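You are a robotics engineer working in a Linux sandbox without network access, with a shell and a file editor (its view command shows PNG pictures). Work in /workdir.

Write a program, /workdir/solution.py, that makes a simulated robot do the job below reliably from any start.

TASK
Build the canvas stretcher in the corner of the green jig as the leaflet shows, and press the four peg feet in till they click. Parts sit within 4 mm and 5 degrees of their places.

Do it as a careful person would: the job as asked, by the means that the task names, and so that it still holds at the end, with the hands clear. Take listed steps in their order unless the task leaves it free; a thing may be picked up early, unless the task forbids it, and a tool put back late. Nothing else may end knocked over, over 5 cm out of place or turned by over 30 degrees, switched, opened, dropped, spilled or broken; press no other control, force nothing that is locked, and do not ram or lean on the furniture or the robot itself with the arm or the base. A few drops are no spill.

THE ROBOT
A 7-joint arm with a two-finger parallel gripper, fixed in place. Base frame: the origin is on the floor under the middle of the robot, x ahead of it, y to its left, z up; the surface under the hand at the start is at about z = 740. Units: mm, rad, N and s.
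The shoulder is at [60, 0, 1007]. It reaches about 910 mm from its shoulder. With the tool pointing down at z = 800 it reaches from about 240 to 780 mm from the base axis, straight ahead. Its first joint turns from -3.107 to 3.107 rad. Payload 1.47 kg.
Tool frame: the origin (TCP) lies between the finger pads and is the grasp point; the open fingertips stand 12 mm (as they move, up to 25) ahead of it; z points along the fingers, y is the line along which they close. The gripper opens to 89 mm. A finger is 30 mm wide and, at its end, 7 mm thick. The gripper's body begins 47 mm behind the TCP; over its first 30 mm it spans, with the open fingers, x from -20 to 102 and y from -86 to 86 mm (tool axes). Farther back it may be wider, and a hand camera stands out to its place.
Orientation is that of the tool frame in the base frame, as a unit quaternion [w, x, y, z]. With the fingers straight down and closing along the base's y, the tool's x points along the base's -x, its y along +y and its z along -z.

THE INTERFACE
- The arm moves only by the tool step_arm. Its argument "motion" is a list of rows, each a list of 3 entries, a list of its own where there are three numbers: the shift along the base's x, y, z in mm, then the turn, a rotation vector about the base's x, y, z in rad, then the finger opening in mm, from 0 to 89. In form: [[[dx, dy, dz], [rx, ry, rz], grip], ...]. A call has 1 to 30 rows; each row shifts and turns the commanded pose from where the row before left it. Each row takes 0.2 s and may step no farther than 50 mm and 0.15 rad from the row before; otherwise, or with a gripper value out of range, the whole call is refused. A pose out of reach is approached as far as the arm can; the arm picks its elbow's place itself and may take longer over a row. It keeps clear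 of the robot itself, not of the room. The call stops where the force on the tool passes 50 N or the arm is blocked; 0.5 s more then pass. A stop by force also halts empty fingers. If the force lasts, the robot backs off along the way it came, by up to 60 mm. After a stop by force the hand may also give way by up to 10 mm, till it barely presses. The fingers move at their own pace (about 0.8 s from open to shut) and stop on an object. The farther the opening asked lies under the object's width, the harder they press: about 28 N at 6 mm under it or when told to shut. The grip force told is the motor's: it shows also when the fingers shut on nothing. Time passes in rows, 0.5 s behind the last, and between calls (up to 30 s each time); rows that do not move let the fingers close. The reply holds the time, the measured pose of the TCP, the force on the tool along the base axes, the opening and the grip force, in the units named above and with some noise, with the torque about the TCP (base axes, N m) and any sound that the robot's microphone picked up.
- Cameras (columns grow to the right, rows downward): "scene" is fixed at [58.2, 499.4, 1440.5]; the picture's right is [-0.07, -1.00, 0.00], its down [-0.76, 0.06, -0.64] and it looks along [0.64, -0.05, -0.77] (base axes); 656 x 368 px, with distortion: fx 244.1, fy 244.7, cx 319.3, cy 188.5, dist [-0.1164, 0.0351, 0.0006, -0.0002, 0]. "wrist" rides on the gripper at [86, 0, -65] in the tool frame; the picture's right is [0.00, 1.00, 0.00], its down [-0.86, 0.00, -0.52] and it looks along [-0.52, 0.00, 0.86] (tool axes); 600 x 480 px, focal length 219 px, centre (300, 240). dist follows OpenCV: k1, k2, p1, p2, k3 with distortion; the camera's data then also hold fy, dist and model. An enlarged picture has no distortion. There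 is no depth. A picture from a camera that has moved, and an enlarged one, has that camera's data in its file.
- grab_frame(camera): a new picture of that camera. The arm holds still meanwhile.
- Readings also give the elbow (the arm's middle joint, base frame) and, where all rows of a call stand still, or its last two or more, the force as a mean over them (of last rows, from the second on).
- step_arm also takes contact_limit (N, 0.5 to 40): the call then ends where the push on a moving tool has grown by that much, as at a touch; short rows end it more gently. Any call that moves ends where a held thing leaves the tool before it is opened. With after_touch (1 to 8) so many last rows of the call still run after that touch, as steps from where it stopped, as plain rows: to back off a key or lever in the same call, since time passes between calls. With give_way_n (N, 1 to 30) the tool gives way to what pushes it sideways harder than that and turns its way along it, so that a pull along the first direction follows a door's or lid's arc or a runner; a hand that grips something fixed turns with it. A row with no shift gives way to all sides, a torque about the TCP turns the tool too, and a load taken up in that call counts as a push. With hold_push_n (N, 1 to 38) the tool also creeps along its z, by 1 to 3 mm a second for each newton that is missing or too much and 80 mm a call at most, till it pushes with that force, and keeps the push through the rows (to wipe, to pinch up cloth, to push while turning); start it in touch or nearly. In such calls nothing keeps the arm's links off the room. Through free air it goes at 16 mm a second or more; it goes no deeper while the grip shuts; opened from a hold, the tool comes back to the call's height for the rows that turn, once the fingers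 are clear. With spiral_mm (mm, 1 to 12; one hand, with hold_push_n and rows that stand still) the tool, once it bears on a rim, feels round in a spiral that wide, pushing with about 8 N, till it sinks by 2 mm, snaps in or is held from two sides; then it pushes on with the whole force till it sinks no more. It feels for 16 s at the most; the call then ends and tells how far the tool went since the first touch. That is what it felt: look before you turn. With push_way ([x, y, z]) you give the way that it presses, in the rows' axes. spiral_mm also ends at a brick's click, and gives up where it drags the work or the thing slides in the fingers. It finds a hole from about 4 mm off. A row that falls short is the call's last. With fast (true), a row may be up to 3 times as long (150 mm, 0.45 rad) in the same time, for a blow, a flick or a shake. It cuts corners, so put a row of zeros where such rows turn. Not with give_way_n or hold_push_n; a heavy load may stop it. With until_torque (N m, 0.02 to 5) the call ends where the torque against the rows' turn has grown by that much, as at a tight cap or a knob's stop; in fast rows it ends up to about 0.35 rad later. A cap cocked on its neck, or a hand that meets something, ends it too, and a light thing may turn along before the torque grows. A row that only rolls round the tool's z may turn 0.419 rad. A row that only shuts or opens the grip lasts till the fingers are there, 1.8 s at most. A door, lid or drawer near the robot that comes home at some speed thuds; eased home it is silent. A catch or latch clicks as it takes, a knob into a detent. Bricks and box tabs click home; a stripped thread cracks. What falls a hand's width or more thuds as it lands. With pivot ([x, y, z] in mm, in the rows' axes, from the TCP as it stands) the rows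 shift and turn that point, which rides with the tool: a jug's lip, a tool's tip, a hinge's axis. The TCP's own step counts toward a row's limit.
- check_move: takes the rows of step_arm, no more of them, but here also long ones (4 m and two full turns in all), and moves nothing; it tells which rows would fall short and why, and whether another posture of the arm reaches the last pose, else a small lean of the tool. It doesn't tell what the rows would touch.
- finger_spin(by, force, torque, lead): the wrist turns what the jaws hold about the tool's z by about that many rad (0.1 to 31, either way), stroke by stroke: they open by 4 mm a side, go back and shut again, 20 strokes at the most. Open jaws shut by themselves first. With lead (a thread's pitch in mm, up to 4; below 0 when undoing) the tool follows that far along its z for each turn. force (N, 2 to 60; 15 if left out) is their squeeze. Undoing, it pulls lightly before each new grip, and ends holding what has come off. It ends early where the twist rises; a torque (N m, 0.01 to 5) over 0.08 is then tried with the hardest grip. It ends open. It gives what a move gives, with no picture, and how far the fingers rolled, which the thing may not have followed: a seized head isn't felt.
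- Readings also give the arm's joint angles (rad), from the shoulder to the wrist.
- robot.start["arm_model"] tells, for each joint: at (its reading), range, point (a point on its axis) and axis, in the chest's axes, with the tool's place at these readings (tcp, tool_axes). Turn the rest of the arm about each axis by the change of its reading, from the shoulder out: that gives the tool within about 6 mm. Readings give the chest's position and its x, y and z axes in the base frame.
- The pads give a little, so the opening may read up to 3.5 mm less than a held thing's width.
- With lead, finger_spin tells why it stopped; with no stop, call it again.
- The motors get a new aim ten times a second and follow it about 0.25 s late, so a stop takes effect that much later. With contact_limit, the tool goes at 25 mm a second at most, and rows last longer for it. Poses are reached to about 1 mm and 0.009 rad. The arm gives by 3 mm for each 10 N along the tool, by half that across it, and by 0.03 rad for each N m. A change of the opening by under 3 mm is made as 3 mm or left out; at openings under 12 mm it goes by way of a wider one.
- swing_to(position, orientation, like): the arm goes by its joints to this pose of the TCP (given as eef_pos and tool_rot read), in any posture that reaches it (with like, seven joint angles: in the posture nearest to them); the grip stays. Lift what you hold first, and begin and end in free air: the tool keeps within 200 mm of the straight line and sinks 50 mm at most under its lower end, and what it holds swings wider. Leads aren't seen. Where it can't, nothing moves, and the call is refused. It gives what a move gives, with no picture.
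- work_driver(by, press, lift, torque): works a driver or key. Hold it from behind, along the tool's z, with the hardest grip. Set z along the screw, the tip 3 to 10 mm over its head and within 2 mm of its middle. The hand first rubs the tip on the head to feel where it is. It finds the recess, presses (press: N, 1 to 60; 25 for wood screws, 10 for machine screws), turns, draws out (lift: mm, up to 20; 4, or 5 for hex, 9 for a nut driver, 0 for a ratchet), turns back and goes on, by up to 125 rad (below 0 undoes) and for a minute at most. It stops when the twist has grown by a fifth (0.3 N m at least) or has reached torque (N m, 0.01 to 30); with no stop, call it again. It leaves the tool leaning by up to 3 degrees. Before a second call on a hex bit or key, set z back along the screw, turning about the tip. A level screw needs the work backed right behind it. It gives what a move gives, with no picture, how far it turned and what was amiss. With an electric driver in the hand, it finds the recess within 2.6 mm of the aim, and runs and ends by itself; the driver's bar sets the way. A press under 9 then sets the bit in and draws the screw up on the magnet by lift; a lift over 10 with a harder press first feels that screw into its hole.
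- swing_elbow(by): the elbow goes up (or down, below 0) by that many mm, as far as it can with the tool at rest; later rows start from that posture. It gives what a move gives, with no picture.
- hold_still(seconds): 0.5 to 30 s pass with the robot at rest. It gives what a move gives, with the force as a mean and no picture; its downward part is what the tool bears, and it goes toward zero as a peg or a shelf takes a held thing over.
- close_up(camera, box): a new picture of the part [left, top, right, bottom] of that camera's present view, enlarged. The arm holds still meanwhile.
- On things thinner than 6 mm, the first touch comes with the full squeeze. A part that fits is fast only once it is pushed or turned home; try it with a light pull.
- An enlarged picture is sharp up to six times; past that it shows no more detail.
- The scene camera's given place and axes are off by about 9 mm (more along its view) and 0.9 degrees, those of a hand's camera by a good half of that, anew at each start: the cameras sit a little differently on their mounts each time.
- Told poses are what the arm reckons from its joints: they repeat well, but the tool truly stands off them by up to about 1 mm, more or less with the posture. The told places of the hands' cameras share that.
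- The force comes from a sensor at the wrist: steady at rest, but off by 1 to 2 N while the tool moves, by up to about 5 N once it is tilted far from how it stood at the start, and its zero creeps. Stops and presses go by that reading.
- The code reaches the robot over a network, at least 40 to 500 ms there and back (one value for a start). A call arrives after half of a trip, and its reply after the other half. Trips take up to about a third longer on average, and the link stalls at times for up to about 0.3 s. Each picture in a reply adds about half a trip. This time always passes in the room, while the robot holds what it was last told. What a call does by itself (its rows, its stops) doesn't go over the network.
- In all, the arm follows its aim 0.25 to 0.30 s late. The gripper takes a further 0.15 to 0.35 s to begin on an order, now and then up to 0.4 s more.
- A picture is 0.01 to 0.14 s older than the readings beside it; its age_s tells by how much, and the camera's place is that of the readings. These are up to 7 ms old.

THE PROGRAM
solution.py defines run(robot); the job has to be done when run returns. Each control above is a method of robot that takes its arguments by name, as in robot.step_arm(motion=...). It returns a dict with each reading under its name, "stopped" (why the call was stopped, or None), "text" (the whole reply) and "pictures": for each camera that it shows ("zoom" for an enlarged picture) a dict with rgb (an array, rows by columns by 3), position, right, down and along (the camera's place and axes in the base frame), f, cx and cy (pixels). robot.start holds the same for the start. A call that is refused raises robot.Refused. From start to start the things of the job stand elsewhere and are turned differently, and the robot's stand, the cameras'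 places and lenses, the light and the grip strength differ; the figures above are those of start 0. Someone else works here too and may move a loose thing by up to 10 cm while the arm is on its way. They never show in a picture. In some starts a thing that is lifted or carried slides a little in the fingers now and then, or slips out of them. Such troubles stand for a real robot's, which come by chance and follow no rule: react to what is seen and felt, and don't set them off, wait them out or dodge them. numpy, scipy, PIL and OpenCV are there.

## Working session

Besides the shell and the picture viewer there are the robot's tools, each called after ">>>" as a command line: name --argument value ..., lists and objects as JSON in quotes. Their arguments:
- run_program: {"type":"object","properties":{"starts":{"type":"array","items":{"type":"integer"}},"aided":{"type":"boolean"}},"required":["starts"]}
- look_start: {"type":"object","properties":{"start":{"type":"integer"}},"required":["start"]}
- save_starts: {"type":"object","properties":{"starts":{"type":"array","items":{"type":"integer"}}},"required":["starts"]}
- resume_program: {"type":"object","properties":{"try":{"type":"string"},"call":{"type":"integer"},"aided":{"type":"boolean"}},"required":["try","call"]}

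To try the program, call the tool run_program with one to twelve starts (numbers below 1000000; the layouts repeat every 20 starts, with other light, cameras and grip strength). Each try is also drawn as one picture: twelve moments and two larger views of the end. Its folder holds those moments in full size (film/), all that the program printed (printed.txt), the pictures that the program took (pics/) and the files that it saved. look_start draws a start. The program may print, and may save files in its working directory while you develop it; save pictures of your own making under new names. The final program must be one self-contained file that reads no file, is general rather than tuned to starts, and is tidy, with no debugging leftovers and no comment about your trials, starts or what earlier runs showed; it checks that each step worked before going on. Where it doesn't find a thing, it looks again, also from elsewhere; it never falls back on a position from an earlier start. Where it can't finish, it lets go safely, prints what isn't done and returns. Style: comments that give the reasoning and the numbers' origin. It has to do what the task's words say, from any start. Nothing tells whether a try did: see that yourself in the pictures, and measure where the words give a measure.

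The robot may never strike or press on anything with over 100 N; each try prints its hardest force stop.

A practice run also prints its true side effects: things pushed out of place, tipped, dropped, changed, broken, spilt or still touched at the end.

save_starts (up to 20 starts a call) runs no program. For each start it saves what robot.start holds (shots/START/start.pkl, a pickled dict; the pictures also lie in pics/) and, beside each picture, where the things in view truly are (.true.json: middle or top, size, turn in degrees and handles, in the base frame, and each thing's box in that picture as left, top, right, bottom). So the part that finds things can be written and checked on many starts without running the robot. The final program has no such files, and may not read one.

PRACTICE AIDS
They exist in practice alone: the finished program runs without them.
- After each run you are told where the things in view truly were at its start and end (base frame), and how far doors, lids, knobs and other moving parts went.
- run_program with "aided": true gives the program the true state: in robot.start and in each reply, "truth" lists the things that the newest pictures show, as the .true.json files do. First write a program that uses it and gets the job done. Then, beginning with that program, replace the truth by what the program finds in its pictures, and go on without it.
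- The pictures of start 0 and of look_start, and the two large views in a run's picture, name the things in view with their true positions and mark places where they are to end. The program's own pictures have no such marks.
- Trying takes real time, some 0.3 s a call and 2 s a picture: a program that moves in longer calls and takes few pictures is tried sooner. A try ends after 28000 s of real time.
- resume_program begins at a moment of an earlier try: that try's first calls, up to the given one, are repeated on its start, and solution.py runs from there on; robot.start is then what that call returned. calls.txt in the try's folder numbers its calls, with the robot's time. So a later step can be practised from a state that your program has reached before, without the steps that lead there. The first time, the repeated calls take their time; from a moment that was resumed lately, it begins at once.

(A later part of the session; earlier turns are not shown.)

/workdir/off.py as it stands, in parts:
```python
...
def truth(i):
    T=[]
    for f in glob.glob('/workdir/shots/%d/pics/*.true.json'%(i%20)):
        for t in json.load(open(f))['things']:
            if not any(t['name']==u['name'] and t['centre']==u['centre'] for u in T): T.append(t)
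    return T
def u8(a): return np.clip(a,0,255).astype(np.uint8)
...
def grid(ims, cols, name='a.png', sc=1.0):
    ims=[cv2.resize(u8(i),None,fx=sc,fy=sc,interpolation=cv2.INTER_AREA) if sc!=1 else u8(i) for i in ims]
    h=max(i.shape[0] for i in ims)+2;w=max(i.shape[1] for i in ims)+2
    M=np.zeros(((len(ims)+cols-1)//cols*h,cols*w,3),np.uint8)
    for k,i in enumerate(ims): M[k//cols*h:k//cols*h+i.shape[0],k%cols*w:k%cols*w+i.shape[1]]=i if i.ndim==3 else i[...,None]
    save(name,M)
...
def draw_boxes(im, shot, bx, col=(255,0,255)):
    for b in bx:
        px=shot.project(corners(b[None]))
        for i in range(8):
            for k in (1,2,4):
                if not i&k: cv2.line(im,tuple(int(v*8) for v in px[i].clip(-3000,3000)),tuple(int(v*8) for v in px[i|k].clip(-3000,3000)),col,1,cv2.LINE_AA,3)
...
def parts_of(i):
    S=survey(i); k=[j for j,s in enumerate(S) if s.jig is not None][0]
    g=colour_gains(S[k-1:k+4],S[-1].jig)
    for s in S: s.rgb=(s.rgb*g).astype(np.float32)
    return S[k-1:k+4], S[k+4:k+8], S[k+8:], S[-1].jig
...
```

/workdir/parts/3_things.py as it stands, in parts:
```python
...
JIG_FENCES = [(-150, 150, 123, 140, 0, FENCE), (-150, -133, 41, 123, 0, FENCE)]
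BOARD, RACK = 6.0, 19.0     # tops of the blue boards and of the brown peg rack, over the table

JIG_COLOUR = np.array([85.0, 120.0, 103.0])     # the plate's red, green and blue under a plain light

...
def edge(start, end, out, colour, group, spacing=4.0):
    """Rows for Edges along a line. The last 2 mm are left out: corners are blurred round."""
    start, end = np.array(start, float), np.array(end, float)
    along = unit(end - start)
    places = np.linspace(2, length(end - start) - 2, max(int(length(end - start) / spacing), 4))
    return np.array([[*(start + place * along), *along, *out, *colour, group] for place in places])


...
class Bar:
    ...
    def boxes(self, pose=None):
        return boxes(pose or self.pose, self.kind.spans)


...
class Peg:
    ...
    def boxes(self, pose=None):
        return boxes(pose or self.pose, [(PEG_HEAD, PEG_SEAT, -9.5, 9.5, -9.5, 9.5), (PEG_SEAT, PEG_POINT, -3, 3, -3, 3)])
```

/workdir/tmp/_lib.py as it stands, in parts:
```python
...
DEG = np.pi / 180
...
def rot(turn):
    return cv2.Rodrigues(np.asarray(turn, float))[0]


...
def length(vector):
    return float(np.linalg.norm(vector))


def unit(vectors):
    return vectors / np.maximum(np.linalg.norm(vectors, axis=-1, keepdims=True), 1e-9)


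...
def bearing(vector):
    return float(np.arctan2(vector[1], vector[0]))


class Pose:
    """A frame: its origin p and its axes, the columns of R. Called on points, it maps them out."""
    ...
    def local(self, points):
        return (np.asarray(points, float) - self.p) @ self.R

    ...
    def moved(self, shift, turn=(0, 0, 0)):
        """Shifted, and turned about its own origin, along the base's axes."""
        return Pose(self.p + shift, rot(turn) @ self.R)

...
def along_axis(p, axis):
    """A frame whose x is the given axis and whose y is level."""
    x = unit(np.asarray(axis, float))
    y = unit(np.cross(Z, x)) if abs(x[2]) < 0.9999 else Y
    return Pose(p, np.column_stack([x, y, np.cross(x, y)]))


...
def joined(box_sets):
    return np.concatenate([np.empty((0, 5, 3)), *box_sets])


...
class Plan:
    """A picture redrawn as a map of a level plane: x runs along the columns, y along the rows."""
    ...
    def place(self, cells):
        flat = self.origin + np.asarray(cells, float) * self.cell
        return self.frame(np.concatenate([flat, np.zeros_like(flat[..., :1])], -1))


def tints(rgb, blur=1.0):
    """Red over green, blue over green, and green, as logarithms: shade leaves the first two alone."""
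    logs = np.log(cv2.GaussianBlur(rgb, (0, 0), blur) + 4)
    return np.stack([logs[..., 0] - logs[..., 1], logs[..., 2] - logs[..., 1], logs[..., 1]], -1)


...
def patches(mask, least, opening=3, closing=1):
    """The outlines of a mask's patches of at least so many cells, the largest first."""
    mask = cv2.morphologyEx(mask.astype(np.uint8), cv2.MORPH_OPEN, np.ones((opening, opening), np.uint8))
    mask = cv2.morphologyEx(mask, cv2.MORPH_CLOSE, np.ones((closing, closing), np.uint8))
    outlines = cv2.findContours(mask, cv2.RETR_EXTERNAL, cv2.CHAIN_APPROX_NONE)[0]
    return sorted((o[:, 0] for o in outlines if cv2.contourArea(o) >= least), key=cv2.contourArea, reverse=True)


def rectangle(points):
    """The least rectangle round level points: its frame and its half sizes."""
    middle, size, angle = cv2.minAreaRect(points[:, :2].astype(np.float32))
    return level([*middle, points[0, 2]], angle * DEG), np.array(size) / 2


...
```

View /workdir/tmp/a.png

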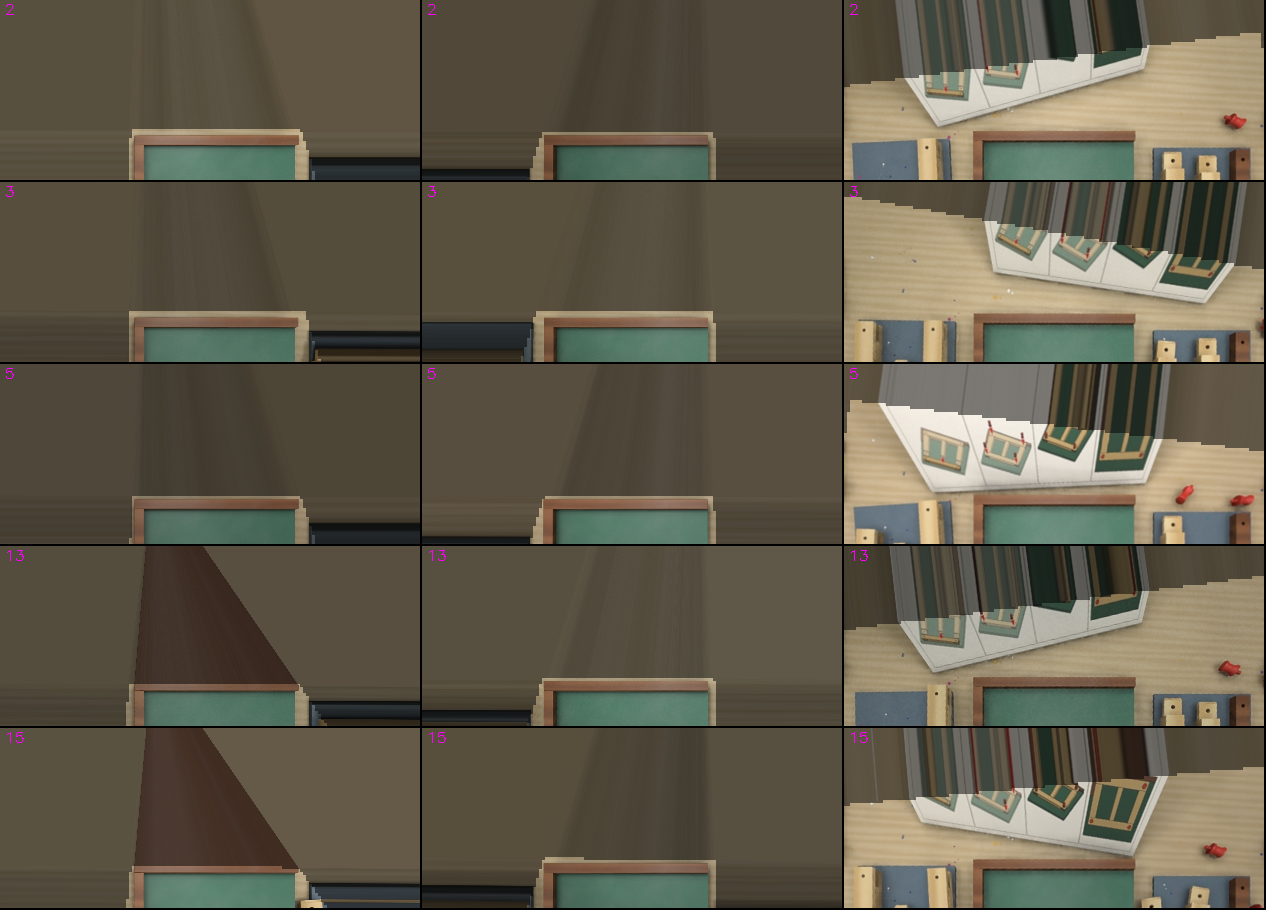

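```bash
cd /workdir
cat > parts/4_y_fixtures.py <<'E'


# ----- what stands about: only its room matters, so boxes will do

def plan_masks(shots, frame, span, test):
    """A map at 2 mm, and the cells that pass a test of their tints in all pictures that show them."""
    plans = [Plan(shot, frame, span, 2.0) for shot in shots]
    passed = np.all([test(tints(plan.rgb)) | ~plan.seen for plan in plans], axis=0)
    return plans[0], passed & np.any([plan.seen for plan in plans], axis=0)


def find_slab(shots, frame, span, height, test, closing):
    """The box of a flat thing of one colour, or no box. Closing bridges what lies on it."""
    plan, mask = plan_masks(shots, frame.moved(height * Z), span, test)
    found = patches(mask, 2500 / plan.cell ** 2, opening=5, closing=closing)
    if not found:
        return joined([])
    top, half = rectangle(plan.place(found[0]))
    return boxes(top, [(-half[0] - 1, half[0] + 1, -half[1] - 1, half[1] + 1, -height, 0)])


def is_blue(tint):
    return (tint[..., 1] > 0.1) & (tint[..., 0] < -0.08)


def is_brown(tint):
    return (tint[..., 0] > 0.21) & (tint[..., 0] < 0.5) & (tint[..., 1] > -0.4)


def is_cloth(tint):
    return (tint[..., 0] > 0.52) | (tint[..., 1] < -0.75)       # red or yellow


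def find_cloths(shots, frame, span):
    """Crumpled cloths as columns 20 mm square, higher the farther in they stand."""
    plan, mask = plan_masks(shots, frame.moved(15 * Z), span, is_cloth)
    heap = np.zeros(mask.shape, np.uint8)
    cv2.fillPoly(heap, patches(mask, 4000 / plan.cell ** 2, opening=13), 1)     # a peg is too thin to stay
    depth = cv2.distanceTransform(heap, cv2.DIST_L2, 3)[::10, ::10] * plan.cell
    places = frame.local(plan.place(10 * np.argwhere(depth > 6)[:, ::-1]))
    # The heaps are up to 105 mm high.
    return boxes(frame, [(x - 10, x + 10, y - 10, y + 10, 0, min(20 + 1.5 * inward, 105))
                         for (x, y, _), inward in zip(places, depth[depth > 6])])


def leaflet_boxes(foot, width=LEAFLET_WIDTH):
    """The room that the leaflet takes, from the frame in the middle of its lower edge."""
    return boxes(foot @ Pose([0, 0, 0], rot(-LEAFLET_LEAN * X)), [(-width / 2, width / 2, 0, 100, 0, LEAFLET_HEIGHT)])


def find_leaflet(shot, frame):
    """The leaflet, from its white lower edge on the table behind the jig; None if it is not seen."""
    plan, mask = plan_masks([shot], frame, (-480, 480, 140, 420), lambda tint: (
        (np.abs(tint[..., 0]) < 0.09) & (tint[..., 1] > -0.09) & (tint[..., 2] > np.log(70))))
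    for outline in patches(mask, 1000, closing=9)[:1]:
        hull = plan.place(cv2.approxPolyDP(cv2.convexHull(outline), 3, True)[:, 0])
        for start, end in zip(hull, np.roll(hull, -1, axis=0)):
            if abs(length(end - start) - LEAFLET_WIDTH) < 30 and (end - start) @ frame.x > 0:
                return leaflet_boxes(along_axis((start + end) / 2, end - start), LEAFLET_WIDTH + 20)
    return None
E
python3 - <<'E'
s=open('/workdir/parts/3_things.py').read()
s=s.replace('''JIG_COLOUR =''','''LEAFLET_WIDTH, LEAFLET_HEIGHT, LEAFLET_LEAN = 420.0, 297.0, 27 * DEG     # an A3 sheet on a stand

JIG_COLOUR =''')
s=s.replace('''over the table

LEAFLET_WIDTH''','''over the table
LEAFLET_WIDTH''')
open('/workdir/parts/3_things.py','w').write(s)
E
cat > tmp/t8.py <<'E'
from off import *
ims=[]
for i in map(int,sys.argv[1:]):
    _,S,L,jig=parts_of(i); table=jig@Pose([0,0,-20]); B=[]
    for sh,span in ((S[:2],(155,640,-260,260)),(S[2:],(-640,-155,-260,260))):
        B+=[find_slab(sh,table,span,BOARD,is_blue,25),find_slab(sh,table,span,RACK,is_brown,5),find_cloths(sh,table,span)]
    lf=find_leaflet(L[0],table) if L else None
    f=lambda b: None if not len(b) else (table.local(b[0,0])[:2].round().astype(int).tolist(),np.sort(2*b[0,4,:2]).round().astype(int).tolist())
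    T=[t for t in truth(i) if 'leaflet' in t['name']]
    print(i,f(B[0]),f(B[1]),len(B[2]),f(B[3]),f(B[4]),len(B[5]),None if lf is None else (table.local(lf[0,0]).round(),round(bearing(lf[0,1])/DEG)),[(table.local(t['centre']).round(),t['yaw']) for t in T])
    for s in (S[1],S[3]):
        im=u8(s.rgb).copy(); draw_boxes(im,s,joined(B[:2]+B[3:5]+([] if lf is None else [lf])) ); draw_boxes(im,s,joined([B[2],B[5]]),(0,255,255)); ims.append(im)
grid(ims[:6],3,sc=.7)
E
./py tmp/t8.py 13 8 15 0 1 2 3 4 5 6 7 9 10 11 12 14 16 17 18 19
```

```text
13 None ([355, 0], [26, 218]) 59 None None 0 (array([-63., 327., 110.]), -32) []
8 None ([355, 1], [26, 220]) 63 None None 0 (array([-95., 325., 110.]), -49) []
15 None ([355, 1], [26, 220]) 64 None None 0 (array([-38., 311., 110.]), -55) []
0 None ([356, 0], [28, 218]) 56 None None 0 (array([123., 334., 110.]), -47) []
1 None ([356, 2], [24, 218]) 15 None None 0 None []
2 None ([355, 2], [26, 218]) 66 None None 0 (array([-58., 332., 110.]), -29) []
3 None ([355, 0], [26, 218]) 38 None None 5 (array([115., 320., 110.]), -53) [(array([102., 301., 134.]), -53.0)]
4 None ([355, 0], [26, 218]) 54 None None 0 (array([-91., 339., 110.]), -43) [(array([-87., 319., 133.]), -43.0)]
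5 None ([355, 0], [26, 218]) 67 None None 0 (array([-35., 285., 110.]), -87) [(array([-35., 266., 135.]), -88.0)]
6 None ([355, 1], [26, 220]) 56 None None 0 None [(array([ -8., 306., 133.]), -41.0)]
7 None ([355, 1], [26, 220]) 50 None None 0 (array([  9., 325., 110.]), -90) [(array([  8., 303., 133.]), -90.0)]
9 None ([355, 0], [26, 218]) 66 None None 5 None []
10 None ([356, 1], [28, 220]) 66 None None 7 (array([-111.,  327.,  110.]), -51) []
11 None ([357, 0], [30, 218]) 67 None None 5 None []
12 None ([356, 1], [24, 220]) 63 None None 0 (array([ -7., 331., 110.]), -50) []
14 None ([355, 1], [26, 220]) 67 None None 0 (array([ -5., 298., 110.]), -84) [(array([ -2., 276., 133.]), -84.0)]
16 None ([355, 0], [25, 218]) 55 None None 0 (array([ 48., 300., 110.]), -46) [(array([ 46., 279., 133.]), -46.0)]
17 None ([356, 2], [24, 218]) 53 None None 5 (array([ 32., 313., 110.]), -87) [(array([ 32., 291., 133.]), -86.0)]
18 None ([355, 2], [26, 218]) 64 None None 0 (array([-71., 325., 110.]), -40) []
19 None ([355, 1], [26, 216]) 64 None None 0 (array([-84., 347., 110.]), -95) []
```

View /workdir/tmp/a.png

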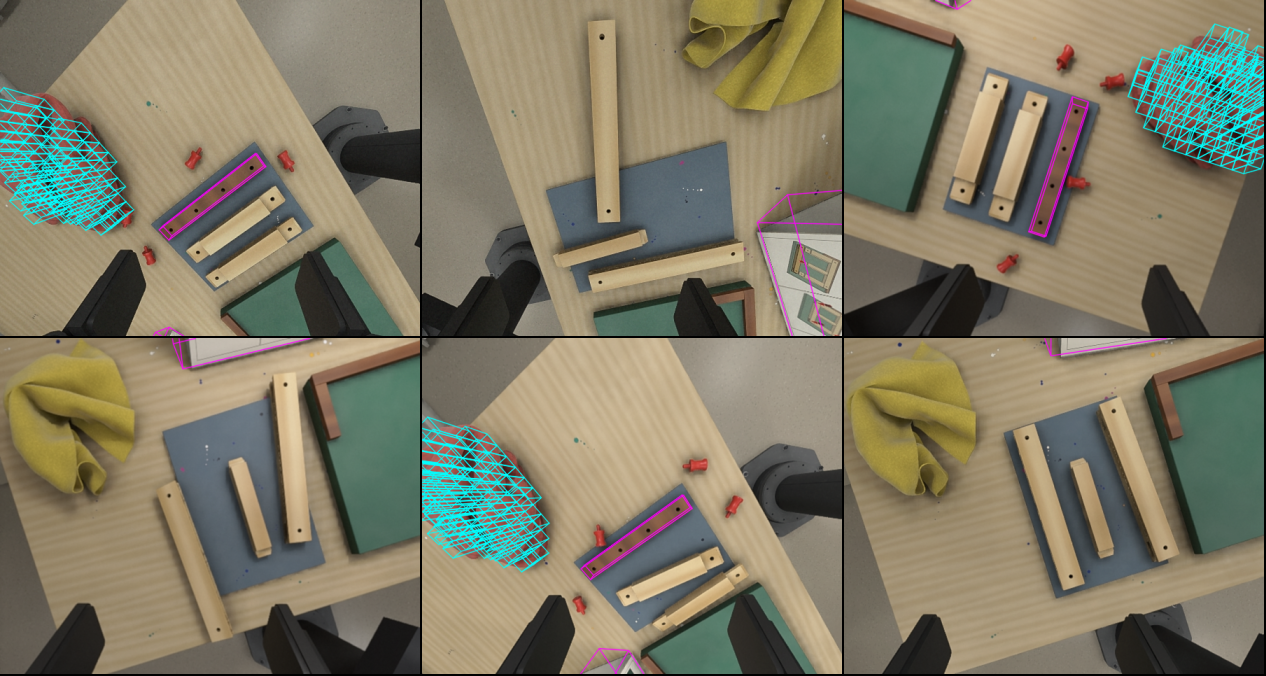

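```bash
cd /workdir && cat > tmp/t9.py <<'E'
from off import *
ims=[]
for i in (1,6,8,13,17):
    _,S,L,jig=parts_of(i); table=jig@Pose([0,0,-20])
    def q(s,span,z):
        t=tints(Plan(s,table.moved(z*Z),span,2).rgb).reshape(-1,3); return np.percentile(t,[10,50,90],axis=0).T.round(2).tolist()
    print(i,'board',q(S[1],(315,335,-100,100),6))
    t=tints(S[3].rgb); m=t[...,1]<-0.45; print('  towel',np.percentile(t[m],[10,50,90],axis=0).T.round(2).tolist())
    p=Plan(L[0],table,(-480,480,140,420),2); t=tints(p.rgb)
    ims+=[p.rgb,255*((np.abs(t[...,0])<0.09)&(t[...,1]>-0.09)&(t[...,2]>np.log(70))&p.seen)]
grid(ims,2)
E
./py tmp/t9.py
```

```text
1 board [[-0.13, -0.11, -0.1], [0.05, 0.07, 0.08], [4.22, 4.41, 4.53]]
  towel [[0.09, 0.1, 0.13], [-0.86, -0.8, -0.6], [4.45, 4.85, 4.98]]
6 board [[-0.13, -0.12, -0.11], [0.07, 0.08, 0.08], [4.39, 4.51, 4.6]]
  towel [[0.11, 0.12, 0.15], [-0.83, -0.76, -0.56], [4.58, 5.01, 5.11]]
8 board [[-0.1, -0.1, -0.09], [0.07, 0.07, 0.08], [4.3, 4.48, 4.6]]
  towel [[0.11, 0.12, 0.15], [-0.85, -0.77, -0.56], [4.51, 4.95, 5.05]]
13 board [[-0.13, -0.12, -0.11], [0.06, 0.07, 0.08], [4.45, 4.51, 4.59]]
  towel [[0.1, 0.11, 0.13], [-0.83, -0.78, -0.59], [4.55, 4.91, 5.04]]
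17 board [[-0.13, -0.11, -0.11], [0.06, 0.06, 0.07], [4.27, 4.45, 4.56]]
  towel [[0.08, 0.09, 0.12], [-0.85, -0.78, -0.58], [4.53, 4.92, 5.05]]
```

View /workdir/tmp/a.png

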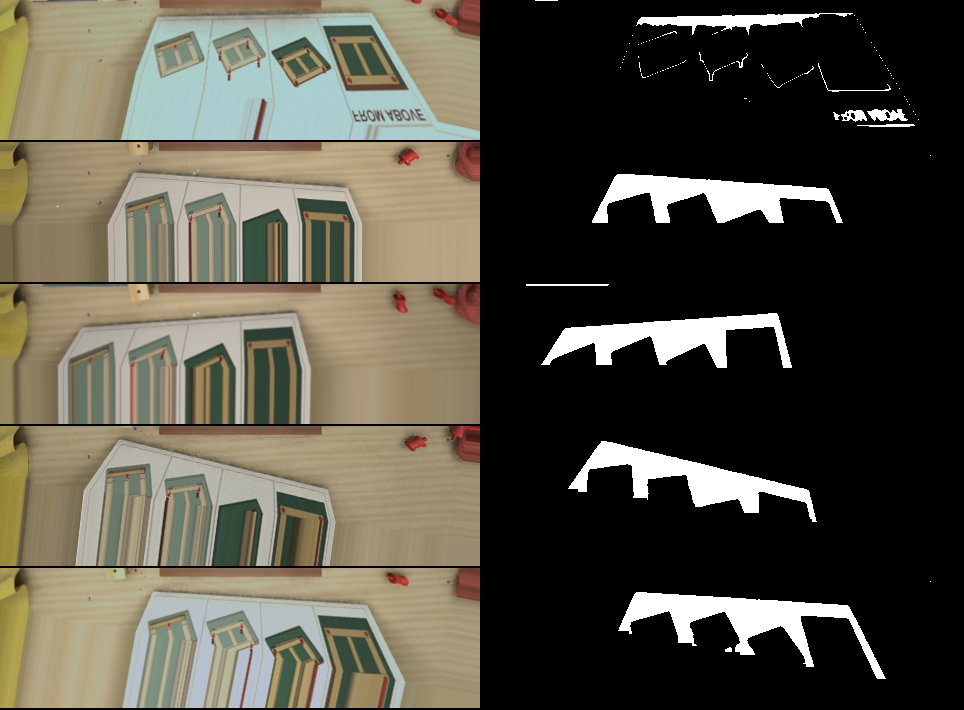

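```bash
cd /workdir && python3 - <<'E'
s=open('parts/4_y_fixtures.py').read()
s=s.replace("return (tint[..., 1] > 0.1) & (tint[..., 0] < -0.08)","return (tint[..., 1] > 0.02) & (tint[..., 0] < -0.05) & (tint[..., 2] < np.log(150))")
s=s.replace("(tint[..., 1] < -0.75) ","(tint[..., 1] < -0.52) ")
a=s.index("    plan, mask = plan_masks([shot], frame, (-480")
s=s[:a]+'''    plan, mask = plan_masks([shot], frame, (-480, 480, 140, 420), is_white)
    for outline in patches(mask, 1000, closing=9)[:1]:
        hull = plan.place(cv2.convexHull(outline)[:, 0])
        # The lower edge is the longest chord that has all of the white behind it.
        chords = [(length(end - start), along_axis((start + end) / 2, end - start))
                  for start, end in itertools.permutations(hull, 2) if unit(end - start) @ frame.x > 0.8]
        width, foot = max((chord for chord in chords if chord[1].local(hull)[:, 1].min() > -4), key=lambda chord: chord[0], default=(0, None))
        if width > 0.8 * LEAFLET_WIDTH:
            return leaflet_boxes(foot, LEAFLET_WIDTH + 20 + abs(LEAFLET_WIDTH - width))
    return None
'''
s=s.replace('''def is_cloth''','''def is_white(tint):
    return (tint[..., 1] > -0.1) & (tint[..., 0] + tint[..., 1] > -0.3) & (tint[..., 2] > np.log(90))


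def is_cloth''')
open('parts/4_y_fixtures.py','w').write(s)
E
./py tmp/t8.py 13 8 15 0 1 2 3 4 5 6 7 9 10 11 12 14 16 17 18 19 | sed 's/array//g' | cut -c1-150
```

```text
13 ([267, 1], [138, 236]) ([355, 0], [26, 218]) 59 ([-294, -16], [186, 278]) None 22 (([-60., 328., 110.]), -31) []
8 ([266, 1], [140, 236]) ([355, 1], [26, 220]) 63 ([-291, -1], [177, 285]) None 41 (([-95., 325., 110.]), -49) []
15 ([266, 1], [140, 236]) ([355, 1], [26, 220]) 64 ([-276, -1], [106, 276]) None 40 (([-36., 310., 110.]), -54) []
0 ([267, 1], [138, 236]) ([356, 0], [28, 218]) 56 ([-274, -6], [85, 278]) None 45 (([123., 334., 110.]), -47) []
1 ([268, 1], [140, 236]) ([356, 2], [24, 218]) 15 ([-314, -2], [84, 277]) None 22 (([ 50., 283., 110.]), -46) []
2 ([266, 1], [140, 236]) ([355, 2], [26, 218]) 66 ([-319, -7], [138, 278]) None 20 (([-58., 333., 110.]), -30) []
3 ([266, 1], [140, 236]) ([355, 0], [26, 218]) 38 ([-289, -1], [85, 277]) None 43 (([106., 322., 110.]), -54) [(([102., 301., 134.]), -53.0)]
4 ([266, -1], [140, 236]) ([355, 0], [26, 218]) 54 ([-271, -29], [86, 277]) None 21 (([-90., 339., 110.]), -43) [(([-87., 319., 133.]), -43.0)]
5 ([266, 0], [140, 238]) ([355, 0], [26, 218]) 67 ([-316, -4], [138, 277]) None 20 (([-35., 273., 110.]), -84) [(([-35., 266., 135.]), -88.0)]
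6 ([267, 1], [138, 236]) ([355, 1], [26, 220]) 56 ([-260, -20], [134, 278]) None 40 (([ -8., 329., 110.]), -41) [(([ -8., 306., 133.]), -41.0)]
7 ([267, 1], [142, 236]) ([355, 1], [26, 220]) 50 ([-298, -4], [87, 278]) None 42 (([  9., 326., 110.]), -90) [(([  8., 303., 133.]), -90.0)]
9 ([266, 0], [140, 238]) ([355, 0], [26, 218]) 66 ([-314, -1], [138, 276]) None 23 None []
10 ([267, 1], [138, 236]) ([356, 1], [28, 220]) 66 ([-291, -5], [85, 278]) None 21 (([-113.,  327.,  110.]), -52) []
11 ([267, 1], [142, 236]) ([357, 0], [30, 218]) 67 ([-267, -20], [136, 278]) None 23 None []
12 ([267, 1], [142, 236]) ([356, 1], [24, 220]) 63 ([-323, -5], [139, 278]) None 23 (([ -8., 331., 110.]), -50) []
14 ([267, 1], [141, 237]) ([355, 1], [26, 220]) 67 ([-287, -1], [84, 276]) None 21 (([ -3., 299., 110.]), -84) [(([ -2., 276., 133.]), -84.0)]
16 ([267, 1], [141, 237]) ([355, 0], [25, 218]) 55 ([-319, -3], [86, 277]) None 23 (([ 48., 301., 110.]), -46) [(([ 46., 279., 133.]), -46.0)]
17 ([267, 1], [142, 236]) ([356, 2], [24, 218]) 53 ([-304, -21], [138, 278]) None 35 (([ 31., 313., 110.]), -87) [(([ 32., 291., 133.]), -86.0)]
18 ([267, 1], [138, 236]) ([355, 2], [26, 218]) 64 ([-289, -1], [84, 276]) None 24 (([-70., 324., 110.]), -40) []
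19 ([268, 1], [140, 236]) ([355, 1], [26, 216]) 64 ([-274, -35], [87, 278]) None 22 (([-89., 348., 110.]), -95) []
```

```bash
cd /workdir && python3 - <<'E'
s=open('parts/4_y_fixtures.py').read()
a=s.index("def plan_masks"); b=s.index("def is_blue")
s=s[:a]+'''def plan_masks(shots, frame, span, test, flat=False):
    """A map at 2 mm, and the cells whose tints pass a test.

    A thing with some height is drawn out to another side in each picture, so all have to agree on it.
    """
    plans = [Plan(shot, frame, span, 2.0) for shot in shots]
    passed, seen = np.array([test(tints(plan.rgb)) for plan in plans]), np.array([plan.seen for plan in plans])
    return plans[0], (passed & seen).any(0) & (flat | (passed | ~seen).all(0))


def find_slab(shots, frame, span, height, test):
    """The box of a board or of the rack, or no box. Gaps are bridged: a hole's, and a board's bars."""
    flat = height <= BOARD
    plan, mask = plan_masks(shots, frame.moved(height * Z), span, test, flat)
    found = patches(mask, 2500 / plan.cell ** 2, opening=3 if flat else 5, closing=25 if flat else 5)
    if not found:
        return joined([])
    top, half = rectangle(plan.place(found[0]))
    return boxes(top, [(-half[0] - 2, half[0] + 2, -half[1] - 2, half[1] + 2, -height, 0)])


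'''+s[b:]
open('parts/4_y_fixtures.py','w').write(s)
E
sed -i 's/is_blue,25/is_blue/; s/is_brown,5/is_brown/' tmp/t8.py; ./py tmp/t8.py $(seq 0 19) | sed 's/array//g' | cut -c1-100; sed -i 's/for i in (1,6,8,13,17)/for i in (5,1)/; s/255\*((np.abs.*$/255*(is_white(t)\&p.seen)]/' tmp/t9.py; ./py tmp/t9.py >/dev/null
```

```text
0 ([290, 1], [190, 238]) ([356, 0], [30, 220]) 56 ([-265, -6], [213, 280]) None 45 (([123., 334., 11
1 ([291, 0], [188, 240]) ([356, 2], [26, 220]) 15 ([-314, -2], [189, 280]) None 22 (([ 50., 283., 11
2 ([289, 1], [188, 238]) ([355, 2], [28, 220]) 66 ([-295, -7], [190, 281]) None 20 (([-58., 333., 11
3 ([290, 0], [190, 240]) ([355, 0], [28, 220]) 38 ([-292, -1], [188, 279]) None 43 (([106., 322., 11
4 ([290, 0], [190, 240]) ([355, 0], [28, 220]) 54 ([-265, -30], [207, 281]) None 21 (([-90., 339., 1
5 ([289, 0], [188, 240]) ([355, 0], [28, 220]) 67 ([-292, -3], [190, 281]) None 20 (([-35., 273., 11
6 ([290, 1], [190, 238]) ([355, 1], [28, 222]) 56 ([-284, -20], [188, 280]) None 40 (([ -8., 329., 1
7 ([290, 1], [190, 238]) ([355, 1], [28, 222]) 50 ([-299, -4], [190, 280]) None 42 (([  9., 326., 11
8 ([290, 1], [190, 238]) ([355, 1], [28, 222]) 63 ([-290, -1], [188, 278]) None 41 (([-95., 325., 11
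9 ([290, 0], [190, 240]) ([355, 0], [28, 220]) 66 ([-290, -1], [188, 278]) None 23 None []
10 ([290, 1], [190, 238]) ([356, 1], [30, 222]) 66 ([-293, -5], [189, 280]) None 21 (([-113.,  327.,
11 ([290, 0], [190, 240]) ([357, 0], [32, 220]) 67 ([-293, -19], [190, 281]) None 23 None []
12 ([290, 1], [190, 242]) ([356, 1], [26, 222]) 63 ([-299, -2], [190, 281]) None 23 (([ -8., 331., 1
13 ([290, 1], [190, 238]) ([355, 0], [28, 220]) 59 ([-294, -15], [188, 281]) None 22 (([-60., 328., 
14 ([290, 1], [190, 238]) ([355, 1], [28, 222]) 67 ([-290, 0], [188, 280]) None 21 (([ -3., 299., 11
15 ([289, 1], [188, 238]) ([355, 1], [28, 222]) 64 ([-297, 0], [174, 280]) None 40 (([-36., 310., 11
16 ([290, 0], [190, 240]) ([355, 0], [27, 220]) 55 ([-319, -4], [190, 280]) None 23 (([ 48., 301., 1
17 ([290, 2], [190, 240]) ([356, 2], [26, 220]) 53 ([-329, -19], [190, 281]) None 35 (([ 31., 313., 
18 ([289, 1], [188, 238]) ([355, 2], [28, 220]) 64 ([-290, -1], [188, 278]) None 24 (([-70., 324., 1
19 ([291, 1], [188, 238]) ([355, 1], [28, 218]) 64 ([-278, -35], [187, 280]) None 22 (([-89., 348., 
```

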